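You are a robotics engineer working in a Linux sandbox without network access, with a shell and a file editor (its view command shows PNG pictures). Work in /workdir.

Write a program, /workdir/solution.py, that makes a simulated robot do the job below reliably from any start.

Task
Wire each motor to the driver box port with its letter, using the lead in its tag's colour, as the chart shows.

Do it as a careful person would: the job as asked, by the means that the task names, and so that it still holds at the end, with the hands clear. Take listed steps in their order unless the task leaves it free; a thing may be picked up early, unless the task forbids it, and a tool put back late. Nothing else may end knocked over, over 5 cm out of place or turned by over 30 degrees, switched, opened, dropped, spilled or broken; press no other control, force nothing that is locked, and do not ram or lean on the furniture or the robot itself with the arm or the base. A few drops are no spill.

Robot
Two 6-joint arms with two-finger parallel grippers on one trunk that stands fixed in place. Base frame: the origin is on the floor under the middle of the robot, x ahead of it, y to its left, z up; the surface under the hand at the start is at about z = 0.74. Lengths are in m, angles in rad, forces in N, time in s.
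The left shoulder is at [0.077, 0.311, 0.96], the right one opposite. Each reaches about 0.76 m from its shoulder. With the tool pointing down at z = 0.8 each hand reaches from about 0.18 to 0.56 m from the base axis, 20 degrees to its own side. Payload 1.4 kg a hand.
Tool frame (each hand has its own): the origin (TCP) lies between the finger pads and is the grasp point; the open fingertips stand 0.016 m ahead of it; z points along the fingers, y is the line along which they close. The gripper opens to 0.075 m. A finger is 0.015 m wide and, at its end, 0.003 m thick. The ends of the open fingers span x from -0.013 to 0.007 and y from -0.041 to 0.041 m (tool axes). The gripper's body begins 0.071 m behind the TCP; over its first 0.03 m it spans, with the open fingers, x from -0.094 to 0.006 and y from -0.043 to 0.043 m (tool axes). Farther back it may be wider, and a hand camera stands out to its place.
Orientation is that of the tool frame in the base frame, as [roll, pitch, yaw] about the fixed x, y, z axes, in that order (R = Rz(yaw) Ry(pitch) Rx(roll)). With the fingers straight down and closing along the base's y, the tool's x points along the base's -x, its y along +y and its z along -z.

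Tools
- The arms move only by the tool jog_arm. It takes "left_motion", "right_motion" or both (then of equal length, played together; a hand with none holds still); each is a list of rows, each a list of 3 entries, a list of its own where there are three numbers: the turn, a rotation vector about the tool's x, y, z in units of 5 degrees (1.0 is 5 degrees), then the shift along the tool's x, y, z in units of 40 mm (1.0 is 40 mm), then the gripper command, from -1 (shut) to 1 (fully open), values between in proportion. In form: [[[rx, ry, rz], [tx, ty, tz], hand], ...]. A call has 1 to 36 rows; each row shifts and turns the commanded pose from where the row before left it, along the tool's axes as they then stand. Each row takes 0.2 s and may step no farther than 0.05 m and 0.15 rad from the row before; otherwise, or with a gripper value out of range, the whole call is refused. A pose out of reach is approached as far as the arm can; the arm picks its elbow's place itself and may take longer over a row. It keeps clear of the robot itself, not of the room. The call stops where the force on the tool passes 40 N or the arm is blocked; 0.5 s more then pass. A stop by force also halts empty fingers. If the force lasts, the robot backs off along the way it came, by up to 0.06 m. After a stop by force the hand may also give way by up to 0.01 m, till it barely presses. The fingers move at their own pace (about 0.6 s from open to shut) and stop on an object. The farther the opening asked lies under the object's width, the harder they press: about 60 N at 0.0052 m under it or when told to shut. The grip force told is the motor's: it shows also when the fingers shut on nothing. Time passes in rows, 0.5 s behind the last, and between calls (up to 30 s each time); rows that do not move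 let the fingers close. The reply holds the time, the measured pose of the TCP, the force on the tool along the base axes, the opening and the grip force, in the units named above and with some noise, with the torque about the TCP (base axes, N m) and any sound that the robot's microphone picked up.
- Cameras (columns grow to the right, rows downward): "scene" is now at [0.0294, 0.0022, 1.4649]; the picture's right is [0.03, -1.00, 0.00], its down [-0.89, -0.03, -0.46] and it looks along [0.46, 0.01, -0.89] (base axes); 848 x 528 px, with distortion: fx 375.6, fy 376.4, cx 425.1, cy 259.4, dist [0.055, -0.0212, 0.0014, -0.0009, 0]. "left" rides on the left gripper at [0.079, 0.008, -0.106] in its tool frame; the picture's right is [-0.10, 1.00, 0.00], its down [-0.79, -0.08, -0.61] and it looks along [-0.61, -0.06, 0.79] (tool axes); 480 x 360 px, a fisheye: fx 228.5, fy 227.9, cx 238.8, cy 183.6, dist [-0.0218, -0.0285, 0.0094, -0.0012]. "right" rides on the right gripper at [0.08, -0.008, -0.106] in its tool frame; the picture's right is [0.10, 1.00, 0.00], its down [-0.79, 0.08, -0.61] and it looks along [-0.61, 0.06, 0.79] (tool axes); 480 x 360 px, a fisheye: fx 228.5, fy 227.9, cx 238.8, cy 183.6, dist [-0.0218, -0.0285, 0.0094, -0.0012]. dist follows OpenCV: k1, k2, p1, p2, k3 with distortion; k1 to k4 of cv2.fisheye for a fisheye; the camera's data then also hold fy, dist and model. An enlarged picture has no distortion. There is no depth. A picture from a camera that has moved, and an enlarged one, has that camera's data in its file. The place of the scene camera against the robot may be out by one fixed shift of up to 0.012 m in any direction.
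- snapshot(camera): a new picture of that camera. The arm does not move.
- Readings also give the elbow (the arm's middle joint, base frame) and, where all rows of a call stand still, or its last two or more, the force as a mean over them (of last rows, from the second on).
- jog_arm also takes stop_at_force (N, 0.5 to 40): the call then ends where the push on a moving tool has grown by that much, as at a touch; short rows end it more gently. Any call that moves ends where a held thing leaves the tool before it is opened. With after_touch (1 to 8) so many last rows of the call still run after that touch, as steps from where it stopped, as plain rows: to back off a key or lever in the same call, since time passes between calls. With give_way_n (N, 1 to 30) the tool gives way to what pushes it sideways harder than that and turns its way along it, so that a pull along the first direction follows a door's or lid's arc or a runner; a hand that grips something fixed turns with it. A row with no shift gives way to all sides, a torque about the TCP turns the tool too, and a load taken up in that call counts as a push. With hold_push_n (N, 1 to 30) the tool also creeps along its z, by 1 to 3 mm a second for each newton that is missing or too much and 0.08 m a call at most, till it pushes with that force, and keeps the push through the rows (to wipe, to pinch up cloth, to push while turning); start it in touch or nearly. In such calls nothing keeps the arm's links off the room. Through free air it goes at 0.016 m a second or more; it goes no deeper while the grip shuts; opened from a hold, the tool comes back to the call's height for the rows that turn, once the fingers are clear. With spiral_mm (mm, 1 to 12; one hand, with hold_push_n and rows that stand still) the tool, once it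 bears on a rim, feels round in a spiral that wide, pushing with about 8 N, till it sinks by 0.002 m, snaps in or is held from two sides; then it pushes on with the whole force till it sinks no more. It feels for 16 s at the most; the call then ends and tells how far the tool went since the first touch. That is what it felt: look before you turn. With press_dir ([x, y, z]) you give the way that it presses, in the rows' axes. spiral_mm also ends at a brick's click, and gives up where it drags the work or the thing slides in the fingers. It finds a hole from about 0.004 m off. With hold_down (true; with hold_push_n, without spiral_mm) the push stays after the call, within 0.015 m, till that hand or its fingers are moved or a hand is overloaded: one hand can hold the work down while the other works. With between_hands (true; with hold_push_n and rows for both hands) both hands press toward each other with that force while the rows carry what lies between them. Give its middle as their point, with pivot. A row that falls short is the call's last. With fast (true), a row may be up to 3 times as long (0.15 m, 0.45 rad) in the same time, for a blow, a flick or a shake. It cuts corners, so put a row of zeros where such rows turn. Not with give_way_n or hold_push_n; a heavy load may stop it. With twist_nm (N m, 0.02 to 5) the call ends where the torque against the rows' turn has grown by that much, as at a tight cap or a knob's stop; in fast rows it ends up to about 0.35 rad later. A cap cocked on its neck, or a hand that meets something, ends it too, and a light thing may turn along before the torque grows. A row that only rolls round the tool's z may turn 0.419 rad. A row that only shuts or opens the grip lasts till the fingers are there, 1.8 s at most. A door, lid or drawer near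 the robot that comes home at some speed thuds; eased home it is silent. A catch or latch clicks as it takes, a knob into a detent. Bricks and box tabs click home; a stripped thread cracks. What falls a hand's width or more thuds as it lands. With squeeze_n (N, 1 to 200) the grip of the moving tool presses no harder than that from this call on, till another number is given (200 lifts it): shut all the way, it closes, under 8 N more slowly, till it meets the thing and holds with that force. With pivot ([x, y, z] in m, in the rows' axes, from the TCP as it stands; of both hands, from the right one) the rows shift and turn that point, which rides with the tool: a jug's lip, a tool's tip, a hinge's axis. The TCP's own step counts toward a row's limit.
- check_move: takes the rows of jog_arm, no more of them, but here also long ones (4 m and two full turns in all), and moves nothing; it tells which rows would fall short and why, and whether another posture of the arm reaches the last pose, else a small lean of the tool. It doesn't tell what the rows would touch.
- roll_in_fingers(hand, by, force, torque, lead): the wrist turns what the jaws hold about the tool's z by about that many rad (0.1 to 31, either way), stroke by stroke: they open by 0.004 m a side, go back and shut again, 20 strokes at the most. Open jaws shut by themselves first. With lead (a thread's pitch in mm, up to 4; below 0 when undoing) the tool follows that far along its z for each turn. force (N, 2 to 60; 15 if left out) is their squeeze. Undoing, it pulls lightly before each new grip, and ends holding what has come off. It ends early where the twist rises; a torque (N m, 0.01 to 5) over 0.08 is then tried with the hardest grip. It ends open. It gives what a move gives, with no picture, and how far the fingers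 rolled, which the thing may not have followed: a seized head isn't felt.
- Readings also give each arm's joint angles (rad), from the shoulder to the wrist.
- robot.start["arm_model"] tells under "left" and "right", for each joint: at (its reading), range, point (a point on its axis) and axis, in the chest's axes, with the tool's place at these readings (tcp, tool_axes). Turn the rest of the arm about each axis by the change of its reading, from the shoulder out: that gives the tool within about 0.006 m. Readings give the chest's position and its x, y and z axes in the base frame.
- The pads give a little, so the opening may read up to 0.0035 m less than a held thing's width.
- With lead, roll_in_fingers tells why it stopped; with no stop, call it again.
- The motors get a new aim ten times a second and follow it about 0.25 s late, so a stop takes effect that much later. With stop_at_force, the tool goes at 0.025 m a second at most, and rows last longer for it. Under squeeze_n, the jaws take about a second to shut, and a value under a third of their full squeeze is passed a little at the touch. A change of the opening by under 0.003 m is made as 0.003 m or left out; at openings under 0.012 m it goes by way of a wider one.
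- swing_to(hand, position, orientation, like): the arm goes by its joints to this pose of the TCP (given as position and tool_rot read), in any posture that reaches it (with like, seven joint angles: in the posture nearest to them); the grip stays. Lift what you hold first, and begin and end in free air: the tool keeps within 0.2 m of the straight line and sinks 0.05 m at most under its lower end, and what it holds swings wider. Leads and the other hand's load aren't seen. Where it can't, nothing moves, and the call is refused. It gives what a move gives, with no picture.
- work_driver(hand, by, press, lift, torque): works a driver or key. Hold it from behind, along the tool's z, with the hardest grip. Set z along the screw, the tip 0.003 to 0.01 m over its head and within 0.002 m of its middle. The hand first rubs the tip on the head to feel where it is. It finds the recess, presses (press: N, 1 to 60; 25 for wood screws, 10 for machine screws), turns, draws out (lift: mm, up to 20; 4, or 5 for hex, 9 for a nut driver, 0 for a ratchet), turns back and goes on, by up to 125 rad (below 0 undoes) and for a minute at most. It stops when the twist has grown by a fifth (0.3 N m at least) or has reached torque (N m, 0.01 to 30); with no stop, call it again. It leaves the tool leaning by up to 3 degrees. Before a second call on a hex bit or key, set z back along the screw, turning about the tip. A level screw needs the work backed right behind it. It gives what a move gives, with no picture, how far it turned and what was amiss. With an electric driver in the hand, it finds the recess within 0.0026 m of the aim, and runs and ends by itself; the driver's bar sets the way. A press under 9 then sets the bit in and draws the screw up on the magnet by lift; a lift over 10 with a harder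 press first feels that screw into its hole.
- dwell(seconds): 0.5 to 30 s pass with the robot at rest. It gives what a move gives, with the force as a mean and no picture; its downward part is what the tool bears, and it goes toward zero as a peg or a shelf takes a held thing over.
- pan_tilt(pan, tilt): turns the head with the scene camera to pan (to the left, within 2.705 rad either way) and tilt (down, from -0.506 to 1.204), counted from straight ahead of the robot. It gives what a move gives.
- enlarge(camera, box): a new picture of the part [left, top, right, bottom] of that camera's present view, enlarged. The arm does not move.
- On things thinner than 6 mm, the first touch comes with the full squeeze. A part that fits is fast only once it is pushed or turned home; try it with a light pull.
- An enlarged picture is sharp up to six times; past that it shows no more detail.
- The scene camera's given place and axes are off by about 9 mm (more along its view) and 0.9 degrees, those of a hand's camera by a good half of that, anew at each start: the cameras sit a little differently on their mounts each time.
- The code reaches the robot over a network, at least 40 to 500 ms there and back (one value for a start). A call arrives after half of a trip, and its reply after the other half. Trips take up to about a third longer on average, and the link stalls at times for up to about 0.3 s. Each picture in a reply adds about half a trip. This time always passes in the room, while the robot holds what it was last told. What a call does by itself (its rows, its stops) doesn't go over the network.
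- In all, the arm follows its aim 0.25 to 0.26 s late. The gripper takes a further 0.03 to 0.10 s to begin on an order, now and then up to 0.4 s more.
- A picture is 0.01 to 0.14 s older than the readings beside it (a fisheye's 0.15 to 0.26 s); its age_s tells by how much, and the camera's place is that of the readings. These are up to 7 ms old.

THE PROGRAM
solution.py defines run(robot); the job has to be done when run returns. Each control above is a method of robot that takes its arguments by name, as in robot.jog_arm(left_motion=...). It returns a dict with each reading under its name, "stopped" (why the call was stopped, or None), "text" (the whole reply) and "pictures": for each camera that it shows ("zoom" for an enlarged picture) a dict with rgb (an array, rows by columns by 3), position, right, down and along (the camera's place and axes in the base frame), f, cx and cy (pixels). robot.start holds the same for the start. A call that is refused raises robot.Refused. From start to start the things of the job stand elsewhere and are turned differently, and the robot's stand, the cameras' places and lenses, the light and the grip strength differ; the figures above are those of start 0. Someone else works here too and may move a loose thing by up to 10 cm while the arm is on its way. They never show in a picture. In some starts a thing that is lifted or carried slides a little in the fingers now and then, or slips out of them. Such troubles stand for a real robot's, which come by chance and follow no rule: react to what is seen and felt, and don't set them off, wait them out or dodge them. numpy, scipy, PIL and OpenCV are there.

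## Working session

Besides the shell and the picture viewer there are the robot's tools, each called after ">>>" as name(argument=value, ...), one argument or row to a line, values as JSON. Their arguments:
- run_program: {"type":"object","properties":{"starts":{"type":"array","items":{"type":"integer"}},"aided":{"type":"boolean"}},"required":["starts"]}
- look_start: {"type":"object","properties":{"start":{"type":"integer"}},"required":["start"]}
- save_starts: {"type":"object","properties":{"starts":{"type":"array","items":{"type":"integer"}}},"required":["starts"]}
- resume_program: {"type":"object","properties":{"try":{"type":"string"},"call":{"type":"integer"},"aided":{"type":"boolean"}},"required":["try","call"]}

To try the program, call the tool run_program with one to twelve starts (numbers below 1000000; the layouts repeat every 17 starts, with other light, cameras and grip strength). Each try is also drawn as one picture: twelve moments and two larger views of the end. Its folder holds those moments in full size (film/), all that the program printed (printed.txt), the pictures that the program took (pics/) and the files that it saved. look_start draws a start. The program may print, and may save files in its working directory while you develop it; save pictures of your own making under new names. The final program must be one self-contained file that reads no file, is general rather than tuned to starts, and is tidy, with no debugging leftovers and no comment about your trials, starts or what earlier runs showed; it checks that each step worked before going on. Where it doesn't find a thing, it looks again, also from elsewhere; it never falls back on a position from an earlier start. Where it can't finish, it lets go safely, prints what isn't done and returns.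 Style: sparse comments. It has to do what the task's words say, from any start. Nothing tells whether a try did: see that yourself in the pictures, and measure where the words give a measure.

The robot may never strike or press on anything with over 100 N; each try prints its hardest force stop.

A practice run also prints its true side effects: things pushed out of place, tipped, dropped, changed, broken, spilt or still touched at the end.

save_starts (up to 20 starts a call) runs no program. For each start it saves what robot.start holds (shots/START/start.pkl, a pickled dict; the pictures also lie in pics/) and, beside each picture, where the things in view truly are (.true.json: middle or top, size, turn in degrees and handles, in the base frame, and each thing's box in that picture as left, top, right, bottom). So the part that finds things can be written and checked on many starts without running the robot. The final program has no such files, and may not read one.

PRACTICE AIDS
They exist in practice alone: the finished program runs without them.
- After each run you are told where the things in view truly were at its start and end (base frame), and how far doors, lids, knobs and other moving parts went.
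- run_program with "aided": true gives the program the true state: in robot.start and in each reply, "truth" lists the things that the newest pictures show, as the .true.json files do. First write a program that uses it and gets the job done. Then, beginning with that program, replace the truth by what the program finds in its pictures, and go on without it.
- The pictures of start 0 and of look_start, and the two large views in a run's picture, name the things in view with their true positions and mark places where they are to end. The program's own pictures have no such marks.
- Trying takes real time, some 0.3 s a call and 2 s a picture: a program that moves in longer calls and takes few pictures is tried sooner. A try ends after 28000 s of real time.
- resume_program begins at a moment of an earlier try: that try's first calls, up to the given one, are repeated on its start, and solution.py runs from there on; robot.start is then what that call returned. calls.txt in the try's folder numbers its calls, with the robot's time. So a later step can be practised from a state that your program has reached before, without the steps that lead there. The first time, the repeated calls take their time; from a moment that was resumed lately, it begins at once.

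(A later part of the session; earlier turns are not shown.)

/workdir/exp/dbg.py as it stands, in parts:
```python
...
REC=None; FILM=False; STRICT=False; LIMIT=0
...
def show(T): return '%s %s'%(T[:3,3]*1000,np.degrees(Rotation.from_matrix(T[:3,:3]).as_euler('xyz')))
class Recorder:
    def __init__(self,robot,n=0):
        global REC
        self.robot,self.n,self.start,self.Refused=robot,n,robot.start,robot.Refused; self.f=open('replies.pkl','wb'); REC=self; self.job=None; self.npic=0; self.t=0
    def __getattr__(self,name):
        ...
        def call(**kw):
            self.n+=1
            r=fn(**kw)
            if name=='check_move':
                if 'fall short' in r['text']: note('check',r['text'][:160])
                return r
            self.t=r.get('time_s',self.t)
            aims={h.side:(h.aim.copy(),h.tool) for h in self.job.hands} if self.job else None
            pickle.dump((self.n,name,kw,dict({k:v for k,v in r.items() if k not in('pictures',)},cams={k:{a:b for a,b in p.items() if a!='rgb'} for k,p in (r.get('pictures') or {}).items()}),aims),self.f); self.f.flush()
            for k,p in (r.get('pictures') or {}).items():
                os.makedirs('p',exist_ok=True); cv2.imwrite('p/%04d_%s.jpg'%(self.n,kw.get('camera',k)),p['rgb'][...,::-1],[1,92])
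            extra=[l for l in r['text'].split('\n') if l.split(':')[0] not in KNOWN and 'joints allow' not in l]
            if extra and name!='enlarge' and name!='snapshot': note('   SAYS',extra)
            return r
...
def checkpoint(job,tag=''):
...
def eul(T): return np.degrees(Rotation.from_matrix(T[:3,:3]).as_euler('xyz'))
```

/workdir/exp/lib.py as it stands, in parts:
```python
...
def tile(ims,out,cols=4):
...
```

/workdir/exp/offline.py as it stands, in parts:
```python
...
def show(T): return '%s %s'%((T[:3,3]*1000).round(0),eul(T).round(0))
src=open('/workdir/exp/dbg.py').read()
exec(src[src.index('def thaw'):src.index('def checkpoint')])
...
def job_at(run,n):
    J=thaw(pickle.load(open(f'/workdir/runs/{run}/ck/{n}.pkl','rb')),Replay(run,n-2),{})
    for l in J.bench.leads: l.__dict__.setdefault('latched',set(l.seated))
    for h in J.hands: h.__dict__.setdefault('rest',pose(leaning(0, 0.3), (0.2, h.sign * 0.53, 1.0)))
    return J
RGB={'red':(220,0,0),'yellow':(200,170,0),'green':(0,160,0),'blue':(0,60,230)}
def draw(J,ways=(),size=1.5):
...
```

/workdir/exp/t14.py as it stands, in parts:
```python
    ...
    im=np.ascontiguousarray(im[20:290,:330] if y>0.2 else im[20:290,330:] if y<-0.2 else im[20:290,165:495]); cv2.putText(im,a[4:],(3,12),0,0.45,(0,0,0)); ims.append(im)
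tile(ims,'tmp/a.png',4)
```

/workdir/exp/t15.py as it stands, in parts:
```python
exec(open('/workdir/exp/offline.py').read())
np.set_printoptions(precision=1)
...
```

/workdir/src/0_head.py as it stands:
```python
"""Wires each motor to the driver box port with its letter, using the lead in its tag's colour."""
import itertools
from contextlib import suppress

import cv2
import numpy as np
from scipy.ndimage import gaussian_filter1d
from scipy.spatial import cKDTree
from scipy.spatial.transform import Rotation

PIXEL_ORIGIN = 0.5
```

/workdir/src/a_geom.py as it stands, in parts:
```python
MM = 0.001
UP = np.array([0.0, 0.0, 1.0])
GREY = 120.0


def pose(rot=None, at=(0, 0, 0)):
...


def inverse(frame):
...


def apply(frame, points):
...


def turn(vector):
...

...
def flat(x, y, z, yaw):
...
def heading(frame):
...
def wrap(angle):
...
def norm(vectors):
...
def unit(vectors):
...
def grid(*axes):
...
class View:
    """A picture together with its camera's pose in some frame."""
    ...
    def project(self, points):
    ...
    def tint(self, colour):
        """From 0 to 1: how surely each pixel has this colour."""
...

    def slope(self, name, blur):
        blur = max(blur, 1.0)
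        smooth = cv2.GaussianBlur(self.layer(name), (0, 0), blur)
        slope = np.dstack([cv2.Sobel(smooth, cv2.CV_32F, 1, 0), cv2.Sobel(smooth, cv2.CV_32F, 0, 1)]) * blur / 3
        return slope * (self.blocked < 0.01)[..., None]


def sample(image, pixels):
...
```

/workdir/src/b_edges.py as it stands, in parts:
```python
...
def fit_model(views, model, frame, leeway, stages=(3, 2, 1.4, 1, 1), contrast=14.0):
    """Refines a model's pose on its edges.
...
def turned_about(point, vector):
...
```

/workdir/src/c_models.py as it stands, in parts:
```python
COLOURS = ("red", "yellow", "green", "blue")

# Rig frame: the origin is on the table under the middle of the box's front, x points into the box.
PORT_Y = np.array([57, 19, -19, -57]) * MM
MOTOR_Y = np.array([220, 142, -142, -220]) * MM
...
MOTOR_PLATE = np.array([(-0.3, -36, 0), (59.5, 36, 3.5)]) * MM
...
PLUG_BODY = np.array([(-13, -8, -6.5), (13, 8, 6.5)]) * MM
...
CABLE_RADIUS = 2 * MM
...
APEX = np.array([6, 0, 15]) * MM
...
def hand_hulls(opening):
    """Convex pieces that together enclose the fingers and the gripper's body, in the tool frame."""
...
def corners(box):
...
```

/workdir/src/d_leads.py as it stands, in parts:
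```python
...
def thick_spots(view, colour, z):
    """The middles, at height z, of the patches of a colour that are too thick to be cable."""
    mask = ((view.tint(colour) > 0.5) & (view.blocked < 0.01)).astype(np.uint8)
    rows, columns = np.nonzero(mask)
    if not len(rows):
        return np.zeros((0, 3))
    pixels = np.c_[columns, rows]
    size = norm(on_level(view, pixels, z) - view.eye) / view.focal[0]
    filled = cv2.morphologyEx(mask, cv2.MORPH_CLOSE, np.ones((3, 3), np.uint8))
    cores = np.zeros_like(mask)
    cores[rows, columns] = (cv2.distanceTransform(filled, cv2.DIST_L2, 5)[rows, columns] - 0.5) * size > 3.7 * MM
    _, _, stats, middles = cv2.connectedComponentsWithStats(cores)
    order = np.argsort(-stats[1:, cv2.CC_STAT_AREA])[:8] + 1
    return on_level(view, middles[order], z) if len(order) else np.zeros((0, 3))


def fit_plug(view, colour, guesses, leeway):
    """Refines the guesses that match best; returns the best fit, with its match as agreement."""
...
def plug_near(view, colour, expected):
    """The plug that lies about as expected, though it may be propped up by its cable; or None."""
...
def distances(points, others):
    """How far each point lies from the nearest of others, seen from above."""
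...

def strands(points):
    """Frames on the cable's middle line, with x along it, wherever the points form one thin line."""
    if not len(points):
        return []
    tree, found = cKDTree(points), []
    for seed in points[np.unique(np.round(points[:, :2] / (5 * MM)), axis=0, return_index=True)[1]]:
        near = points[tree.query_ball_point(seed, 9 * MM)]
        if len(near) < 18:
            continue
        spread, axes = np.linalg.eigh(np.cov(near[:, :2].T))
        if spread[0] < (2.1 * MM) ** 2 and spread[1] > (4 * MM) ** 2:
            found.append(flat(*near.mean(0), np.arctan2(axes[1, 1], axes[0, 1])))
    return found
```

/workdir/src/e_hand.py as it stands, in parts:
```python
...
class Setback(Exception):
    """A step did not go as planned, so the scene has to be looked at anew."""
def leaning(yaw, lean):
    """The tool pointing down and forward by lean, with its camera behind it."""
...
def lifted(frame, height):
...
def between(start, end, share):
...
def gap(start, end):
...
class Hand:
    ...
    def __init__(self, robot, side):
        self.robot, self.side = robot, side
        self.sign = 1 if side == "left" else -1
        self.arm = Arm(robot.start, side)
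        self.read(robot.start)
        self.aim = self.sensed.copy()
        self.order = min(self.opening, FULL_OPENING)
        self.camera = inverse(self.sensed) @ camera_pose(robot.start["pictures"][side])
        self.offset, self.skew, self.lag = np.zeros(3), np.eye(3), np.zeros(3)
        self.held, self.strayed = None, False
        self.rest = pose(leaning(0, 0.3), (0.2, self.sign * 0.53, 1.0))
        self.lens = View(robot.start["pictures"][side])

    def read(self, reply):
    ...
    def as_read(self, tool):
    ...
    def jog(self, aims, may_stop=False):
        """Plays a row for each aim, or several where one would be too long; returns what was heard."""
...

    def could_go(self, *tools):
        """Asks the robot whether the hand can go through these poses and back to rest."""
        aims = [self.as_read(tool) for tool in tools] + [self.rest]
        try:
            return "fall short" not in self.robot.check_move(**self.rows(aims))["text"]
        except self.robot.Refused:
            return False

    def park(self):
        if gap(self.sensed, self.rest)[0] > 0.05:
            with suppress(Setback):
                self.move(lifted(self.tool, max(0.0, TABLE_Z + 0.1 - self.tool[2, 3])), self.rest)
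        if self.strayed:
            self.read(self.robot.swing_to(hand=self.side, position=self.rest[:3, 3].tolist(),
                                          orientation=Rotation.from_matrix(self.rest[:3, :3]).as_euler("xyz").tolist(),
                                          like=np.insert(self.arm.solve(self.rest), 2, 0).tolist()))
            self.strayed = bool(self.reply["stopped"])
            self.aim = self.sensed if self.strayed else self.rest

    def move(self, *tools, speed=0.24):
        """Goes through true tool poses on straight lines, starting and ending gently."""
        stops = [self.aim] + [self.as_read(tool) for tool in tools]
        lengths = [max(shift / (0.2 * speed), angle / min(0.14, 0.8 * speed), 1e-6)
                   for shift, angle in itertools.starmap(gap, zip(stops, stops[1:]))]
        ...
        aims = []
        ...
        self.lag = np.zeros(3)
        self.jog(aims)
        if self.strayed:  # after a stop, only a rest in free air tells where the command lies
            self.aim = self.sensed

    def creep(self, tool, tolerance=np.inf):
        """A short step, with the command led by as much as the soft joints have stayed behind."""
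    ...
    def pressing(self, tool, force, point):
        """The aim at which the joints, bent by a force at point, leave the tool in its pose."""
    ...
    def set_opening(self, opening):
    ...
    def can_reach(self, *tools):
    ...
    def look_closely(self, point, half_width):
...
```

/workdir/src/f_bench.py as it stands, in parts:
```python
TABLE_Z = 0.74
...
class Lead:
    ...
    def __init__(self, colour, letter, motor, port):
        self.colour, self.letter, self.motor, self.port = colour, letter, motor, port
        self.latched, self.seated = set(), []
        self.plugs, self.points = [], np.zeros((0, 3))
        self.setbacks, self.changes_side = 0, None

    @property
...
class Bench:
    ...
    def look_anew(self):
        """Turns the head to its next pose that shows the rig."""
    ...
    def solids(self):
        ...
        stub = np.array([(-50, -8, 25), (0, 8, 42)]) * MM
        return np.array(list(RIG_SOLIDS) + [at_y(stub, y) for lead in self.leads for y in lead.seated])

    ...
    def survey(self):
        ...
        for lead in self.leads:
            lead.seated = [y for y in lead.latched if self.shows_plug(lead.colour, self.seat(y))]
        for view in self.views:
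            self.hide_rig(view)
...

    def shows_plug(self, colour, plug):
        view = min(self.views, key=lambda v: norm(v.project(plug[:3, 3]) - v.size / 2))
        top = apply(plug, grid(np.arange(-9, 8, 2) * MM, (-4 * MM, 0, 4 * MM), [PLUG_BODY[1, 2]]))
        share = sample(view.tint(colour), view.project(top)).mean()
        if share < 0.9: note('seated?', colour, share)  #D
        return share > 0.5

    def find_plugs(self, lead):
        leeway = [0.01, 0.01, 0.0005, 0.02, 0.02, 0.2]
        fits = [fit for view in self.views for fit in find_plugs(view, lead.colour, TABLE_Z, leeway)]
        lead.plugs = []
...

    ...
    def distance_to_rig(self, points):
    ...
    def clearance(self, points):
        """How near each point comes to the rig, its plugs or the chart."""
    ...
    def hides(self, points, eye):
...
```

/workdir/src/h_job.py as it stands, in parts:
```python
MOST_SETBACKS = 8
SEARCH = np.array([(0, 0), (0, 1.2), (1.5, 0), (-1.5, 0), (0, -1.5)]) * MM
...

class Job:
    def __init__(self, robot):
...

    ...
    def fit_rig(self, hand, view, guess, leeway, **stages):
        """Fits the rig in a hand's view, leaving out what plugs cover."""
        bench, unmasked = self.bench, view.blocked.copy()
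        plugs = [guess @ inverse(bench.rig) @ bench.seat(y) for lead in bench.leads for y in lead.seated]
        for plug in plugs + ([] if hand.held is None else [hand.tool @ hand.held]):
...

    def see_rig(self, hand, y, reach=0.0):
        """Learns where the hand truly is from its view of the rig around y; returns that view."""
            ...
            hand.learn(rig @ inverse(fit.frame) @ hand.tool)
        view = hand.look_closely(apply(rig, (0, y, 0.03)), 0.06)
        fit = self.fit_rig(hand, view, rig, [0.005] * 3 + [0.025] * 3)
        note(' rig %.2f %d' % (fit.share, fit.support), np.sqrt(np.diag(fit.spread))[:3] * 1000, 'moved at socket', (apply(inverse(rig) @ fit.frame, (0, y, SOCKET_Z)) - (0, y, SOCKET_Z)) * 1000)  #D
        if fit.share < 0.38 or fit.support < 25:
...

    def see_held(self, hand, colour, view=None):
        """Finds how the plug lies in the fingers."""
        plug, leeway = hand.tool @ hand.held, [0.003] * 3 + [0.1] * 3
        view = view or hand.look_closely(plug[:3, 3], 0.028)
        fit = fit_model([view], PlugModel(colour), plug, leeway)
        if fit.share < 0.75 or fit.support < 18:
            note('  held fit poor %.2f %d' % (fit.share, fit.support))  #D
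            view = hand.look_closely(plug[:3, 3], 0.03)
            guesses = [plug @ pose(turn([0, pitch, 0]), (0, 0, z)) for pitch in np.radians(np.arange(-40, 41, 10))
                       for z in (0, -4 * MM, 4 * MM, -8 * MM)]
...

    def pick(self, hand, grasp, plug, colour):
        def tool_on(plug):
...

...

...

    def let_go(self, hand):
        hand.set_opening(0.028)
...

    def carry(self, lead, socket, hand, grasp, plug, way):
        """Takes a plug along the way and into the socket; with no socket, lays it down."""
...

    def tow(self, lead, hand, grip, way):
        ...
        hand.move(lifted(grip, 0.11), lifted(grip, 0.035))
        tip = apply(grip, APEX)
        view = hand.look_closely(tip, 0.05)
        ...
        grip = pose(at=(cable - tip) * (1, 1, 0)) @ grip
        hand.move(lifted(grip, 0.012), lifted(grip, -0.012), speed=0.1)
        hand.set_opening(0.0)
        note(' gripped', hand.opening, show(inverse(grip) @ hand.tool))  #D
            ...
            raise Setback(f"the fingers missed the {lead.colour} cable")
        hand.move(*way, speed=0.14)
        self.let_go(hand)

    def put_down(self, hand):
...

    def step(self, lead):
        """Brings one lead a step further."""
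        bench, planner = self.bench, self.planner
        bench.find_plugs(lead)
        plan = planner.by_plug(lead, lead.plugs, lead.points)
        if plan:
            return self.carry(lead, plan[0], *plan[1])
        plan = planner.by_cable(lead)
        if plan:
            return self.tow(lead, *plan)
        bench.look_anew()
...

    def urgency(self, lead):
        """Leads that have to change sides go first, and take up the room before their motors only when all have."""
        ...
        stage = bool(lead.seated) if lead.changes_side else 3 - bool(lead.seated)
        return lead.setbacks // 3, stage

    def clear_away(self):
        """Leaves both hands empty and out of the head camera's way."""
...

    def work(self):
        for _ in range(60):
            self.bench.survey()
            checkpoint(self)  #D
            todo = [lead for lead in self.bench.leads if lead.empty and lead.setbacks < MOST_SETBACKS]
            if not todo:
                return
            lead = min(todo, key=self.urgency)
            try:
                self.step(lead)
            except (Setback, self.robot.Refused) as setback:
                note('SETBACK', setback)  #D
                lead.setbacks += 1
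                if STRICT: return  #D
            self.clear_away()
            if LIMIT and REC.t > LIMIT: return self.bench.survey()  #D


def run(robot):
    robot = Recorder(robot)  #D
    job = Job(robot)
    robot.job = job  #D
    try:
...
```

```bash
cd /workdir; cp -r src tmp/src_023; python3 - <<'EOF'
import re
def sub(f,a,b,count=1):
    s=open(f).read(); assert a in s,(f,a); open(f,'w').write(s.replace(a,b,count))
sub('src/0_head.py','import itertools\nfrom contextlib import suppress','import copy\nimport itertools\nfrom collections import namedtuple\nfrom contextlib import suppress')
sub('src/0_head.py','import cKDTree','import ConvexHull, cKDTree')
sub('src/c_models.py','COLOURS = ("red", "yellow", "green", "blue")\n\n','')
sub('src/a_geom.py','GREY = 120.0\n','GREY = 120.0\nCOLOURS = ("red", "yellow", "green", "blue")\n')
sub('src/a_geom.py','''    def slope(self, name, blur):''','''    def only(self, colour):
        """This view with whatever has another lead's colour blocked."""
        view = copy.copy(self)
        others = np.max([self.tint(other) for other in COLOURS if other != colour], 0) > 0.5
        view.blocked = np.maximum(self.blocked, cv2.dilate(others.astype(np.float32), np.ones((3, 3))))
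        return view

    def slope(self, name, blur):''')
sub('src/d_leads.py','''    filled = cv2.morphologyEx(mask, cv2.MORPH_CLOSE, np.ones((3, 3), np.uint8))
    cores = np.zeros_like(mask)
    cores[rows, columns] = (cv2.distanceTransform(filled, cv2.DIST_L2, 5)[rows, columns] - 0.5) * size > 3.7 * MM
''','''    size, width = size.mean() if False else size, 2 * int(4 * MM / np.median(size)) + 1
''' if False else '''    width = 2 * int(4.5 * MM / np.median(size)) + 1
    bridged = cv2.morphologyEx(mask, cv2.MORPH_CLOSE, np.ones((width, width), np.uint8)) & (view.blocked > 0.01)
    filled = cv2.morphologyEx(mask | bridged, cv2.MORPH_CLOSE, np.ones((3, 3), np.uint8))
    cores = np.zeros_like(mask)
    cores[rows, columns] = (cv2.distanceTransform(filled, cv2.DIST_L2, 5)[rows, columns] - 0.5) * size > 3.7 * MM
    cores = cv2.morphologyEx(cores, cv2.MORPH_CLOSE, np.ones((width, width), np.uint8)) & (cores | bridged)
''')
sub('src/d_leads.py','''def strands(points):''','''def depths(points, outline):
    """How far each point lies inside the convex hull of outline, seen from above; below 0 outside."""
    sides = ConvexHull(outline[:, :2], qhull_options="QJ").equations
    return -(points[:, :2] @ sides[:, :2].T + sides[:, 2]).max(1)


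def strands(points):''')
# bench
sub('src/f_bench.py','''        self.latched, self.seated = set(), []
        self.plugs, self.points = [], np.zeros((0, 3))
        self.setbacks, self.changes_side = 0, None
''','''        self.snapped, self.seated, self.stuck = set(), [], []
        self.plugs, self.points = [], np.zeros((0, 3))
        self.changes_side = None
        self.moves = self.misses = self.asides = 0
''')
sub('src/f_bench.py','for lead in self.leads for y in lead.seated])','for lead in self.leads for y in lead.seated + lead.stuck])')
sub('src/f_bench.py','''            lead.seated = [y for y in lead.latched if self.shows_plug(lead.colour, self.seat(y))]
''','''            taken = [y for y in (lead.motor, lead.port) if self.shows_plug(lead.colour, self.seat(y))]
            lead.seated = [y for y in taken if self.shortfall(lead.colour, y) < (2.6 if y in lead.snapped else 1.4) * MM]
            lead.stuck = [y for y in taken if y not in lead.seated]
''')
sub('src/f_bench.py','''    def shows_plug(self, colour, plug):
        view = min(self.views, key=lambda v: norm(v.project(plug[:3, 3]) - v.size / 2))
        top = apply(plug, grid(np.arange(-9, 8, 2) * MM, (-4 * MM, 0, 4 * MM), [PLUG_BODY[1, 2]]))
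        share = sample(view.tint(colour), view.project(top)).mean()
        if share < 0.9: note('seated?', colour, share)  #D
        return share > 0.5
''','''    def view_of(self, frame):
        return min(self.views, key=lambda view: norm(view.project(frame[:3, 3]) - view.size / 2))

    def shows_plug(self, colour, plug):
        view = self.view_of(plug)
        top = apply(plug, grid(np.arange(-9, 8, 2) * MM, (-4 * MM, 0, 4 * MM), [PLUG_BODY[1, 2]]))
        share = sample(view.tint(colour), view.project(top)).mean()
        if 0.2 < share < 0.9: note('seated?', colour, share)  #D
        return share > 0.5

    def shortfall(self, colour, y):
        """How far a plug that sits in its socket stands short of home."""
        view = self.view_of(self.seat(y))
        rig = fit_model([view], self.model, self.rig, [0.002] * 3 + [0.005] * 3, stages=(1.4, 1)).frame
        seat = rig @ inverse(self.rig) @ self.seat(y)
        fit = fit_plug(view.only(colour), colour, [seat @ pose(at=(-2 * MM, 0, 0))], [0.005, 0.003, 0.0003, 0.02, 0.02, 0.15])
        if (inverse(seat) @ fit.frame)[0, 3] < -1.4 * MM: note('short', colour, y, show(inverse(seat) @ fit.frame), fit.share)  #D
        return -(inverse(seat) @ fit.frame)[0, 3]
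''')
sub('src/f_bench.py','find_plugs(view, lead.colour, TABLE_Z, leeway)]','find_plugs(view.only(lead.colour), lead.colour, TABLE_Z, leeway)]')
# hand
sub('src/e_hand.py','''        self.lens = View(robot.start["pictures"][side])
''','''        self.gate = pose(leaning(0, 0.2), (0.37, self.sign * 0.33, 0.94))
        self.lens = View(robot.start["pictures"][side])
''')
sub('src/e_hand.py','''    def could_go(self, *tools):
        """Asks the robot whether the hand can go through these poses and back to rest."""
        aims = [self.as_read(tool) for tool in tools] + [self.rest]
''','''    def round_body(self, tool):
        """The stops between the hand's rest and a pose that keep the arm off the trunk."""
        return [self.gate] if self.sign * tool[1, 3] < 0.3 else []

    def could_go(self, *tools):
        """Asks the robot whether the hand can go from rest through these poses and back."""
        aims = [self.as_read(tool) for tool in (*self.round_body(tools[0]), *tools, *self.round_body(tools[-1]), self.rest)]
''')
sub('src/e_hand.py','''                self.move(lifted(self.tool, max(0.0, TABLE_Z + 0.1 - self.tool[2, 3])), self.rest)
''','''                self.move(lifted(self.tool, max(0.0, TABLE_Z + 0.1 - self.tool[2, 3])), *self.round_body(self.tool), self.rest)
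''')
EOF
cat > src/g_plan.py <<'EOF'
PICK_OPENING = 0.032
RIG_END = MOTOR_Y[0] + MOTOR_PLATE[1, 1]
LANE = -0.08  # plugs travel along the rig this far in front of it
TABLE_ROOM = np.array([(-0.21, -0.58), (0.15, 0.58)])
PLUGGING_LEANS = (40, 45, 35)

Carry = namedtuple("Carry", "lead hand grasp plug way socket")
Tow = namedtuple("Tow", "lead hand grip way move")


def plug_grasp(lean):
    """The tool's pose in the plug's frame. It holds the body's rear; with a lean below 0 it faces the cable."""
    yaw, x = (0, -8.5 * MM) if lean > 0 else (np.pi, 6.5 * MM)
    return pose(leaning(yaw, np.radians(abs(lean))), (x, 0, -5 * MM)) @ pose(at=-APEX)


def cable_grasp(lean):
    return pose(leaning(0, np.radians(lean)), (-2 * MM, 0, -CABLE_RADIUS)) @ pose(at=-APEX)


def hand_points(opening):
    """Points all over the fingers, the gripper's body and the camera, in the tool frame."""
    camera = np.r_[grid((0.079, 0.103), (-0.02, 0.02), (-0.138, -0.114)), [(0.009, 0, -0.075)]]
    pairs = np.array([pair for hull in hand_hulls(opening) + [camera] for pair in itertools.combinations(hull, 2)])
    points = np.concatenate([pairs[:, 0] + share * (pairs[:, 1] - pairs[:, 0]) for share in np.linspace(0, 1, 5)])
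    return points[np.unique(np.round(points / (5 * MM)), axis=0, return_index=True)[1]]


OPEN_HAND = hand_points(PICK_OPENING)


def middle_of(plugs):
    nose = np.sum([plug[:3, 0] for plug in plugs], 0)
    return flat(*np.mean([plug[:3, 3] for plug in plugs], 0), np.arctan2(nose[1], nose[0]))


def trailer(hitch, rear, stops):
    """The moves of a stiff thing that slides on its rear while its hitch is led through the stops."""
    length, first = norm((hitch - rear)[:2]), np.arctan2(*(hitch - rear)[1::-1])
    moves, now = [], hitch
    for stop in stops:
        count = int(np.ceil(norm(stop - now) / 0.03))
        for now in np.linspace(now, stop, count + 1)[1:]:
            rear = now - length * unit((now - rear) * (1, 1, 0))
            moves.append(flat(*now, wrap(np.arctan2(*(now - rear)[1::-1]) - first)) @ pose(at=-hitch))
    return moves


class Planner:
    """Chooses hands, grasps and ways from what the bench last showed."""

    def __init__(self, bench, hands):
        self.bench, self.hands = bench, hands

    def pairs(self, lead, plugs):
        """Each empty socket with its plug: left goes to left, so that the cable neither loops nor twists."""
        across = middle_of(plugs)[:3, 1]
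        return dict(zip(lead.empty, sorted(plugs, key=lambda plug: -across @ plug[:3, 3])))

    def passes(self, hand, tools):
        """Whether the hand can go through these poses and keep clear, its far parts by a wider margin."""
        steps = [between(start, end, share) for start, end in zip(tools, tools[1:])
                 for share in np.linspace(0, 1, 2 + int(gap(start, end)[0] / 0.04))[1:]]
        margins = 2 * MM + 0.07 * norm(OPEN_HAND)
        return (all(np.all(self.bench.clearance(apply(tool, OPEN_HAND)) > margins) for tool in tools[:1] + steps)
                and hand.can_reach(*tools[::-1]))

    @staticmethod
    def allowed(hand, grip, tools):
        nearer = pose(at=(-0.015, 0, 0)) @ tools[-1]
        return hand.could_go(lifted(grip, 0.1), lifted(grip, -0.012), *tools, nearer, lifted(nearer, 0.07))

    def grasps(self, plug, leans, side):
        """The hands and grasps that can see a plug and take it up, the hand on that side first."""
        for hand, lean in itertools.product(sorted(self.hands, key=lambda hand: -hand.sign * side), leans):
            tool = plug @ plug_grasp(lean)
            hidden = self.bench.hides(apply(plug, corners(PLUG_BODY)), (tool @ hand.camera)[:3, 3])
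            if not hidden and self.passes(hand, [lifted(tool, 0.05), tool]):
                yield hand, plug_grasp(lean)

    def to_lane(self, plugs, plug):
        """The way for a plug from beside the rig to the lane in front of it."""
        rig, local = self.bench.rig, self.bench.local(np.array([other[:3, 3] for other in plugs]))
        x, y, _ = self.bench.local(plug[:3, 3])
        way = [lifted(plug, 0.03)]
        if x > -0.05 and abs(y) > RIG_END - 0.02:
            outward = np.sign(y) * max(0.0, RIG_END + 0.03 - np.abs(local[:, 1]).min())
            back = max(min(LANE + 0.02 - x, -0.035 - local[:, 0].max()), -0.1 - x)
            way += [pose(at=rig[:3, :3] @ (share * back, outward, 0.035)) @ plug for share in (0.3, 1)]
        return way

    def plug_in(self, lead, plugs, plug, y):
        bench, seat = self.bench, self.bench.seat(y)
        way = self.to_lane(plugs, plug)
        away = bench.local(way[-1][:3, 3])[1] - y
        if abs(away) > 0.06:
            way.append(bench.rig @ pose(at=(LANE, y + 0.02 * np.sign(away), 0.055)))
        way.append(seat @ pose(at=(-0.045, 0, 0)))
        for hand, grasp in self.grasps(plug, PLUGGING_LEANS, seat[1, 3] + 0.3 * plug[1, 3]):
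            tools = [stop @ grasp for stop in way]
            if (hand.can_reach(seat @ pose(at=(0.015, 0, 0)) @ grasp) and self.passes(hand, tools[:-1])
                    and self.allowed(hand, plug @ grasp, tools + [seat @ grasp])):
                return Carry(lead, hand, grasp, plug, way, y)
        return None

    def lay_down(self, lead, plugs, plug, wanted, leans):
        """Takes a plug along the lane to a free place as near to wanted as it can, with its nose to the rig."""
        bench = self.bench
        first = self.to_lane(plugs, plug)
        start = bench.local(first[-1][:3, 3])[1]
        side = 1 if wanted > start else -1
        spots = grid((LANE, LANE - 0.025), wanted + np.arange(-0.2, 0.061, 0.02) * side, np.radians([45, 25, 0, -25, -50]) * side)
        places = [bench.rig @ flat(x, y, PLUG_BODY[1, 2] + 1.5 * MM, yaw) for x, y, yaw in spots]
        along = grid((-0.025, 0, 0.02), [0], [0])
        taken = np.concatenate([bench.others(lead)] + [apply(other, along) for other in plugs if other is not plug])
        room = distances([apply(place, along) for place in places], taken).min(1)
        swing = side * np.radians(45) * np.clip(abs(wanted - start) / 0.25, 0, 1) * (len(plugs) > 1)
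        costs = (np.abs(spots[:, 1] - wanted) + 0.06 * np.abs(spots[:, 2] - swing) + 0.5 * (LANE - spots[:, 0])
                 + 5 * np.maximum(0.03 - room, 0))
        grasps = list(self.grasps(plug, leans, start))
        for index, (hand, grasp) in itertools.product(np.argsort(costs)[:120], grasps):
            way, place = list(first), places[index]
            if abs(spots[index, 1] - start) > 0.2:
                way.append(bench.rig @ flat(LANE, start + 0.17 * side, 0.05, spots[index, 2]))
            way += [lifted(place, 0.04), place]
            tools = [stop @ grasp for stop in way]
            useful = np.any(np.greater(gap(place, plug), (0.04, 0.6)))
            if useful and hand.can_reach(tools[-1]) and self.passes(hand, tools) and self.allowed(hand, plug @ grasp, tools):
                return Carry(lead, hand, grasp, plug, way, None)
        return None

    def by_plug(self, lead, plugs, points):
        """The next move with a plug in the hand, or None. The port comes first, once the other plug is past it."""
        if len(plugs) != len(lead.empty):
            return None
        local = self.bench.local(np.r_[points, [plug[:3, 3] for plug in plugs]])
        if np.mean((local[:, 0] > 0.02) & (np.abs(local[:, 1]) < RIG_END - 0.01)) > 0.02:
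            return None
        pairs, leans = self.pairs(lead, plugs), PLUGGING_LEANS + (25, 10)
        y, side = lead.port if lead.port in pairs else lead.motor, np.sign(lead.motor - lead.port)
        if len(pairs) > 1 and (self.bench.local(pairs[lead.motor][:3, 3])[1] - y) * side < 0.025:
            return self.lay_down(lead, plugs, pairs[lead.motor], y + 0.06 * side, leans)
        in_front = self.bench.local(pairs[y][:3, 3])[0] < 0
        return (self.plug_in(lead, plugs, pairs[y], y)
                or self.lay_down(lead, plugs, pairs[y], y, leans + (-10, -25) * bool(in_front)))

    def push_again(self, lead, y):
        """The move for a plug that sits in its socket but is not home."""
        plug = self.bench.seat(y) @ pose(at=(-4 * MM, 0, 0))
        for hand in sorted(self.hands, key=lambda hand: -hand.sign * plug[1, 3]):
            if hand.can_reach(plug @ plug_grasp(40)):
                return Carry(lead, hand, plug_grasp(40), plug, [], y)
        return None

    def grips(self, lead):
        """Hands and tool poses on the cable, best first: at its bend, or behind its last loose plug."""
        bench, found = self.bench, []
        ends = [plug[:3, 3] for plug in lead.plugs] or lead.points[[np.argmax(bench.local(lead.points)[:, 0])]]
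        frames = strands(lead.points)
        spots = np.array([frame[:3, 3] for frame in frames]).reshape(-1, 3)
        spans, room = distances(spots, ends), distances(spots, bench.others(lead))
        wanted = 0.055 if lead.seated else np.max(spans, initial=0, where=spans < 0.2)
        for frame, span, free in zip(frames, spans, room):
            for yaw, lean in itertools.product((0, np.pi), (15, 25, 35)):
                askew = abs(wrap(heading(frame) + yaw - heading(bench.rig)))
                if span > 0.035 and abs(span - wanted) < 0.08 and askew < 1.8:
                    cost = abs(span - wanted) + 4 * max(0.0, 0.028 - free) + 0.001 * lean + 0.02 * askew
                    found.append((cost, frame @ flat(0, 0, 0, yaw) @ cable_grasp(lean)))
        for (_, tool), hand in itertools.product(sorted(found, key=lambda item: item[0]), self.hands):
            hidden = bench.hides(apply(tool, [APEX]), (lifted(tool, 0.035) @ hand.camera)[:3, 3])
            if hand.sign * tool[1, 3] > -0.15 and not hidden and self.passes(hand, [lifted(tool, 0.06), tool]):
                yield hand, tool

    def tracks(self, lead, hitch, rear, keep_off):
        """Ways to tow the lead to open ground and out of the outline keep_off, as (cost, moves), best first."""
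        bench, found = self.bench, []
        rot, others = bench.rig[:3, :3], cKDTree(bench.others(lead)[:, :2])
        ends = np.array([plug[:3, 3] for plug in lead.plugs] or [rear])
        loose = np.r_[ends, lead.points[distances(lead.points, ends) < norm(hitch - rear) + 0.03][::25]]
        outward = rot[:, 1] * np.sign(bench.local(hitch)[1])
        for out, length, angle in grid((0, 0.06, 0.12), (0.05, 0.09, 0.13, 0.17, 0.21, 0.26), np.radians(np.arange(0, 360, 20))):
            direction = rot @ (np.cos(angle), np.sin(angle), 0)
            stops = [hitch + out * outward, hitch + out * outward + length * direction]
            goal = bench.local(stops[-1])[:2]
            tethered = any(norm(goal - (-0.04, y)) > 0.24 for y in lead.seated)
            if tethered or np.any((goal < TABLE_ROOM[0]) | (goal > TABLE_ROOM[1])) or direction @ unit(hitch - rear) < -0.3:
                continue
            moves = trailer(hitch, rear, stops)
            trail, after = np.concatenate([apply(move, ends) for move in moves[1:]]), apply(moves[-1], loose)
            ahead = bench.local(trail[-len(ends):])[:, 0]
            cost = out + length + 8 * max(0.0, 0.02 - bench.distance_to_rig(trail).min())
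            cost += 4 * max(0.0, 0.045 - bench.distance_to_rig(trail[-len(ends):]).min())
            cost += 4 * max(0.0, -0.15 - ahead.min()) + 3 * max(0.0, ahead.max() - 0.02)
            cost += 5 * max(0.0, 0.025 - others.query(after[:, :2])[0].min(initial=1))
            if keep_off is None:
                cost += 5 * max(0.0, 0.018 - others.query(trail[:, :2])[0].min(initial=1))
            else:
                cost += 8 * max(0.0, 0.03 + depths(after, keep_off).max())
            found.append((cost, moves))
        return sorted(found, key=lambda item: item[0])[:25]

    def tows(self, lead, keep_off=None):
        """Tows that can be made, best first."""
        tried, found = [], []
        for hand, grip in self.grips(lead) if len(lead.points) > 100 else ():
            if any(np.all(np.less(gap(grip, other), (0.02, 0.3))) for other in tried):
                continue
            hitch = apply(grip, APEX)
            rear = middle_of(lead.plugs)[:3, 3] if lead.plugs else lead.points[np.argmax(distances(lead.points, [hitch]))]
            raised = lifted(turned_about(rear, 0.25 * np.cross(unit(hitch - rear), UP)) @ grip, 0.005)
            for cost, moves in self.tracks(lead, hitch, rear, keep_off):
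                way = [move @ raised for move in moves] + [lifted(moves[-1] @ grip, 0.003)]
                found.append((cost + 0.02 * len(tried), Tow(lead, hand, grip, way, moves[-1])))
            tried.append(grip)
            if len(tried) > 8:
                break
        for _, tow in sorted(found, key=lambda item: item[0]):
            if self.passes(tow.hand, [tow.grip] + tow.way[::2] + tow.way[-1:]):
                yield tow

    def by_cable(self, lead, keep_off=None):
        """A tow that leaves the plugs where they can be taken up, if there is one among the best."""
        others = []
        for tow in itertools.islice(self.tows(lead, keep_off), 30):
            plugs = [tow.move @ plug for plug in lead.plugs]
            if keep_off is None and len(plugs) == len(lead.empty) and not self.by_plug(lead, plugs, apply(tow.move, lead.points)):
                others.append(tow)
            elif self.allowed(tow.hand, tow.grip, tow.way):
                return tow
        return next((tow for tow in others if self.allowed(tow.hand, tow.grip, tow.way)), None)

    def make_room(self, move):
        """A tow that takes aside a loose lead which this move would drag along, or None."""
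        bench, lead = self.bench, move.lead
        y = np.median(bench.local(lead.points)[:, 1]) if len(lead.points) else 0.0
        if lead.seated or abs(y) < RIG_END - 0.05:
            return None
        swept = np.r_[lead.points, apply(bench.rig, [(-0.1, np.sign(y) * 0.2, 0)])]
        if isinstance(move, Tow):
            swept = np.r_[swept, apply(move.move, lead.points)]
        for other in bench.leads:
            if other is not lead and not other.seated and other.asides < 2 and np.sum(depths(other.points, swept) > 2 * MM) > 25:
                other.asides += 1
                bench.find_plugs(other)
                return self.by_cable(other, swept)
        return None

    def next_move(self, lead):
        if lead.stuck:
            return self.push_again(lead, lead.stuck[0])
        self.bench.find_plugs(lead)
        ways = [lambda: self.by_plug(lead, lead.plugs, lead.points), lambda: self.by_cable(lead)]
        if lead.misses % 3 == 2:
            ways.reverse()
        move = ways[0]() or ways[1]()
        return move and (self.make_room(move) or move)
EOF
python3 - <<'EOF'
s=open('/workdir/src/h_job.py').read()
def cut(a,b,new):
    global s
    i,j=s.index(a),s.index(b); s=s[:i]+new+s[j:]
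cut('MOST_SETBACKS = 8','class Job:','''MOST_MOVES = 16  # for one plug
NOSE = np.array([17 * MM, 0, 0])
SEARCH = np.array([(0, 0), (0, 0), (0, 1.2), (0, -1.2), (1.2, 0), (-1.2, 0)]) * MM
ROCKING = np.radians([(3, 0), (0, 3), (-3, 0), (0, -3), (3, 0), (0, 3), (-3, 0), (0, -3), (0, 0)])


class Mating:
    """A held plug and its socket. The fit is tight, so the plug is rocked while it is pushed."""

    def __init__(self, hand, seat, aside):
        self.hand, self.seat, self.aside = hand, seat, aside

    def tool(self, back, rock=(0, 0)):
        nose = pose(turn([0, *rock]), NOSE + (-back, *self.aside))
        return self.seat @ nose @ pose(at=-NOSE) @ inverse(self.hand.held)

    def miss(self):
        return apply(inverse(self.seat) @ self.hand.tool @ self.hand.held, NOSE) - NOSE - (0, *self.aside)

    def push(self, force, rock=(0, 0)):
        return self.hand.pressing(self.tool(3 * MM, rock), force * self.seat[:3, 0], apply(self.seat, NOSE))

    def rock(self, force):
        """Rocks the plug under a push or pull; returns what was heard."""
        ramp = [self.push(share * force) for share in np.linspace(0, 1, 2 + int(abs(force) / 3.5))]
        return self.hand.jog(ramp + [self.push(force, rock) for rock in ROCKING] + ramp[-2::-1], may_stop=True)

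    def holds(self, pull):
        depth = self.miss()[0]
        self.hand.jog([self.push(-pull / 2), self.push(-pull)], may_stop=True)
        note('  pulled', self.miss() * 1000)  #D
        return self.miss()[0] > max(depth - 6 * MM, -0.012)

    def drive_home(self):
        """Returns whether the plug stays in the socket, and whether it was heard to snap."""
        self.hand.jog([pose(at=self.hand.lag) @ self.hand.as_read(self.tool(back * MM)) for back in (7, 5, 3)])
        note('  touched', self.miss() * 1000, true(self.hand))  #D
        for force in (11, 15, 19, 23):
            snapped = "snap" in self.rock(force)
            note('  pushed', self.miss() * 1000, force, self.hand.strayed and 'stop' or None, true(self.hand), snapped)  #D
            if not self.holds(3):
                return False, False
            if snapped:
                return True, True
        for pull in (4, 7):
            self.rock(-pull)
            if not self.holds(3):
                return False, False
        return True, False


''')
cut('        view = hand.look_closely(apply(rig, (0, y, 0.03)), 0.06)','        note(\' rig %','''        view = hand.look_closely(apply(rig, (0, y, 0.03)), 0.06)
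        fit = self.fit_rig(hand, view, rig, [0.005] * 3 + [0.015, 0.0005, 0.015])  # a close view tells little of the pitch
''')
s=s.replace('''        view = view or hand.look_closely(plug[:3, 3], 0.028)
''','''        view = (view or hand.look_closely(plug[:3, 3], 0.028)).only(colour)
''').replace('''            view = hand.look_closely(plug[:3, 3], 0.03)
            guesses''','''            view = hand.look_closely(plug[:3, 3], 0.03).only(colour)
            guesses''')
s=s.replace('for lead in bench.leads for y in lead.seated]','for lead in bench.leads for y in lead.seated + lead.stuck]')
cut('    def pick(self','    def let_go','''    def take(self, hand, grasp, plug, colour):
        def tool_on(plug):
            pitch = np.clip(-np.arcsin(plug[2, 0]), -0.06, 0.35)
            return flat(*plug[:3, 3], heading(plug)) @ pose(turn([0, pitch, 0])) @ grasp

        hand.order = PICK_OPENING
        hand.move(*hand.round_body(plug), lifted(plug @ grasp, 0.1), lifted(plug @ grasp, 0.04))
        fit = plug_near(hand.look_closely(plug[:3, 3], 0.055).only(colour), colour, plug)
        if fit is None:
            raise Setback(f"the {colour} plug is not where it was seen")
        note(' seen', show(inverse(plug) @ fit.frame), '%.2f %.2f' % (fit.share, fit.agreement))  #D
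        hand.creep(lifted(tool_on(fit.frame), 0.016))
        for _ in range(4):
            plug = fit.frame
            fit = fit_plug(hand.look_closely(plug[:3, 3], 0.03).only(colour), colour, [plug], [0.005] * 3 + [0.08, 0.08, 0.1])
            if fit.share < 0.55 or fit.agreement < 0.6:
                raise Setback(f"the {colour} plug is no longer between the fingers")
            tool = tool_on(fit.frame)
            miss = fit.frame[:3, :3].T @ (apply(hand.tool, APEX) - apply(tool, APEX))
            note(' plug %.2f %.2f' % (fit.share, fit.agreement), eul(fit.frame), 'miss', miss * 1000)  #D
            if np.all(np.abs(miss) < np.array([2.5, 3, 2]) * MM):
                break
            hand.creep(tool, 2 * MM)
        if np.abs(miss).max() > 7 * MM:
            raise Setback(f"the fingers do not get around the {colour} plug")
        hand.set_opening(0.0)
        hand.held = inverse(hand.tool) @ fit.frame

    def see_both(self, hand, colour, y, reach):
        """Finds the socket and the held plug, and checks that the fingers leave the plug's front free."""
        view = self.see_rig(hand, y, reach) or self.see_rig(hand, y, 0.035)
        if view is None:
            raise Setback("the socket is not to be seen")
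        self.see_held(hand, colour, view)
        apex, *front = apply(inverse(hand.held), np.array([APEX, (-0.008, 0, 0.016), (-0.036, 0, -0.017)]))
        if max(front[0][0], front[1][0]) > PLUG_BODY[1, 0] - 2 * MM or apex[0] < PLUG_BODY[0, 0] - 2 * MM or apex[2] > 2 * MM:
            raise Setback(f"the {colour} plug is held badly")
        note('  place', show(inverse(self.bench.seat(y)) @ hand.tool @ hand.held), true(hand))  #D

    def line_up(self, mating, colour, y):
        """Brings the plug's nose up to the socket's mouth in short steps, looking after each."""
        hand = mating.hand
        self.see_both(hand, colour, y, 0.025)
        hand.creep(mating.tool(0.028))
        hand.creep(mating.tool(0.02))
        self.see_both(hand, colour, y, 0.0)
        for back in np.array([16.5, 14.5, 13, 12, 11.2, 10.5, 10, 9.5]) * MM:
            hand.creep(mating.tool(back))
            if back < 15 * MM:
                self.see_rig(hand, y)
            note('  near', mating.miss() * 1000, show(inverse(mating.seat) @ hand.tool @ hand.held), true(hand))  #D
            if mating.miss()[0] > -12 * MM and np.abs(mating.miss()[1:]).max() < 0.6 * MM:
                break

    def insert(self, hand, lead, y, started):
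        for aside in SEARCH:
            mating = Mating(hand, self.bench.seat(y), aside)
            if started:
                self.see_rig(hand, y, 0.025)
            else:
                self.line_up(mating, lead.colour, y)
            stays, snapped = mating.drive_home()
            if snapped:
                lead.snapped.add(y)
            if stays:
                hand.jog([pose(at=hand.lag) @ hand.sensed], may_stop=True)
                return
            hand.move(mating.tool(0.04), speed=0.1)
            started = False
        raise Setback(f"the {lead.colour} plug did not go into its socket")

''')
cut('    def carry(self','        tip = apply(grip, APEX)','''    def carry(self, lead, hand, grasp, plug, way, socket):
        """Takes a plug along the way and into the socket; with no socket, lays it down."""
        note('CARRY', lead.colour, hand.side, socket, *(show(inverse(self.bench.rig) @ stop) for stop in [plug] + way))  #D
        REC.colour = lead.colour  #D
        lead.misses += 1
        self.take(hand, grasp, plug, lead.colour)
        if way:
            hand.move(lifted(hand.tool, 0.025), speed=0.12)
            self.see_held(hand, lead.colour)
            hand.move(*(stop @ inverse(hand.held) for stop in way[1:]), speed=0.16)
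        lead.misses = 0
        if socket is not None:
            lead.snapped.discard(socket)
            self.insert(hand, lead, socket, started=not way)
        self.let_go(hand)

    def tow(self, lead, hand, grip, way, _):
        """Takes the lead by its cable and pulls it along the way."""
        note('TOW', lead.colour, hand.side, *(show(inverse(self.bench.rig) @ stop) for stop in [grip] + way[::3] + way[-1:]))  #D
        lead.misses += 1
        hand.order = PICK_OPENING
        hand.move(*hand.round_body(grip), lifted(grip, 0.11), lifted(grip, 0.035))
''')
s=s.replace('''        hand.move(*way, speed=0.14)
''','''        hand.move(*way, speed=0.14)
        lead.misses = 0
''')
s=s.replace('''        hand.move(lifted(grip, 0.012), lifted(grip, -0.012), speed=0.1)
''','''        hand.move(lifted(grip, 0.012), lifted(grip, -0.012), speed=0.1, may_stop=True)
''')
cut('    def step(self','    def urgency','''    def step(self, lead):
        """Brings one lead a step further."""
        lead.moves += 1
        move = self.planner.next_move(lead)
        if move is None:
            self.bench.look_anew()
            raise Setback(f"the {lead.colour} lead is out of sight or reach")
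        (self.carry if isinstance(move, Carry) else self.tow)(*move)

''')
s=s.replace('return lead.setbacks // 3, stage','return lead.moves // 8, not lead.stuck, stage')
cut('    def work(self','def run(robot)','''    def work(self):
        for _ in range(70):
            before = [len(lead.seated) for lead in self.bench.leads]
            self.bench.survey()
            for lead, count in zip(self.bench.leads, before):
                if len(lead.seated) > count:
                    lead.moves = 0
            checkpoint(self)  #D
            if LIMIT and REC.t > LIMIT: return  #D
            todo = [lead for lead in self.bench.leads if lead.empty and lead.moves < MOST_MOVES]
            if not todo:
                return
            try:
                self.step(min(todo, key=self.urgency))
            except (Setback, self.robot.Refused) as setback:
                note('SETBACK', setback)  #D
                print("Trying again:", setback)
                if STRICT: return  #D
            self.clear_away()


''')
open('/workdir/src/h_job.py','w').write(s)
def sub(f,a,b,count=1):
    s=open(f).read(); assert a in s,(f,a); open(f,'w').write(s.replace(a,b,count))
sub('/workdir/src/e_hand.py','def move(self, *tools, speed=0.24):','def move(self, *tools, speed=0.24, may_stop=False):')
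sub('/workdir/src/e_hand.py','        self.jog(aims)\n','        self.jog(aims, may_stop)\n')
open('/workdir/exp/dbg.py','a').write('''def true(hand):
    ps=[x for x in REC.truth if x['name']==REC.colour+' plug']
    if not ps: return ''
    p=min(ps,key=lambda x:norm(np.array(x['centre'])-hand.sensed[:3,3])); return 'TRUE %s %s %s'%(np.array(p['centre'])*1000,p.get('yaw'),p.get('tilt'))
''')
sub('/workdir/exp/dbg.py',"self.npic=0; self.t=0","self.truth=[]; self.colour=''; self.t=0")
sub('/workdir/exp/dbg.py',"            self.t=r.get('time_s',self.t)\n","            self.t=r.get('time_s',self.t); self.truth=r.get('truth') or []\n")
sub('/workdir/exp/offline.py',"    for l in J.bench.leads: l.__dict__.setdefault('latched',set(l.seated))\n","    for l in J.bench.leads:\n        for k,v in dict(snapped=l.__dict__.get('latched',set()),stuck=[],moves=0,misses=0,asides=0).items(): l.__dict__.setdefault(k,v)\n    for h in J.hands: h.__dict__.setdefault('gate',pose(leaning(0, 0.2), (0.37, h.sign * 0.33, 0.94)))\n")
EOF
cat > exp/t7.py <<'EOF'
exec(open('/workdir/exp/offline.py').read())
# usage: t7.py run:ck[:colour] ... -> what the planner would do (pale: predicted lead after a tow)
note=lambda *a:None
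ims=[]
for a in sys.argv[1:]:
    run,n,*col=a.split(':'); J=job_at(run,int(n)); J.bench.survey(); ways=[]; after=[]
    todo=[l for l in J.bench.leads if l.empty]; R=inverse(J.bench.rig)
    f=lambda T:'(%d,%d,%d)'%(*(R@T)[:2,3]*1000,np.degrees(heading(R@T)))
    for l in ([l for l in todo if l.colour in col] if col else [min(todo,key=J.urgency)]):
        t=time.time(); m=J.planner.next_move(l)
        if isinstance(m,Tow): s='TOW %s %s %s>%s'%(m.lead.colour,m.hand.side,f(m.grip),f(m.way[-1])); ways.append([m.grip]+m.way); after.append((m.lead.colour,apply(m.move,m.lead.points)))
        elif m: s='CARRY %s %s lean %d %s %s>%s'%(m.lead.colour,m.hand.side,round(np.degrees(np.arcsin(m.grasp[0,2]))),m.socket,f(m.plug),f((m.way or [m.plug])[-1])); ways.append([m.plug]+m.way)
        else: s='none'
        print(a[4:],l.colour,len(l.plugs),s,'%.1fs'%(time.time()-t))
    im=draw(J,ways,size=2.2)
    for c,pts in after:
        for x,y,_ in J.bench.local(pts[::6]): cv2.circle(im,(int((0.66-y)*1000/2.2),int((0.32-x)*1000/2.2)),0,tuple(int(255-(255-v)*0.6) for v in RGB[c]))
    cv2.putText(im,a[4:],(3,35),0,0.45,(0,0,0)); ims.append(im[20:262])
tile(ims,'tmp/a.png',2)
EOF
./build.sh; python3 exp/t7.py 023_start{1,2,4,5,6,9,10,15,16}:17:red:blue 023_start10:57
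```

```text
start1:17:red:blue red 2 CARRY red right lean 40 None (79,-283,22)>(-80,78,45) 0.4s
start1:17:red:blue blue 2 CARRY blue left lean 40 None (102,314,13)>(-79,-78,-45) 0.5s
start2:17:red:blue red 2 TOW red right (57,-308,168)>(-102,-366,168) 1.5s
start2:17:red:blue blue 2 CARRY blue left lean 40 None (36,295,2)>(-79,-78,-45) 0.5s
start4:17:red:blue red 2 TOW red right (56,-326,136)>(-153,-326,129) 1.8s
start4:17:red:blue blue 2 CARRY blue left lean 40 None (51,298,-22)>(-79,-78,-45) 0.5s
start5:17:red:blue red 2 TOW red right (48,-310,140)>(-161,-310,140) 1.8s
start5:17:red:blue blue 2 CARRY blue left lean 40 None (169,305,-29)>(-80,-78,-45) 0.5s
start6:17:red:blue red 2 TOW yellow left (-104,353,175)>(-143,384,159) 2.9s
start6:17:red:blue blue 2 TOW blue left (-18,300,-128)>(-188,300,-127) 1.5s
start9:17:red:blue red 2 TOW red right (39,-315,167)>(-157,-387,159) 1.9s
start9:17:red:blue blue 2 CARRY blue left lean 40 None (3,303,17)>(-80,-78,-45) 0.4s
start10:17:red:blue red 2 TOW green right (-26,-304,-170)>(-126,-446,-118) 3.7s
start10:17:red:blue blue 2 TOW yellow left (-89,332,177)>(-195,572,108) 4.2s
start15:17:red:blue red 2 TOW yellow left (-125,399,-156)>(-194,457,-163) 4.0s
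start15:17:red:blue blue 2 TOW yellow left (-125,399,-156)>(-190,511,-176) 2.8s
start16:17:red:blue red 2 TOW yellow left (-147,410,-163)>(-197,410,-156) 3.7s
start16:17:red:blue blue 2 TOW yellow left (-147,410,-163)>(-155,578,160) 2.5s
start10:57 red 2 CARRY red right lean -10 None (-44,-232,-112)>(-105,-1,-50) 1.0s
```

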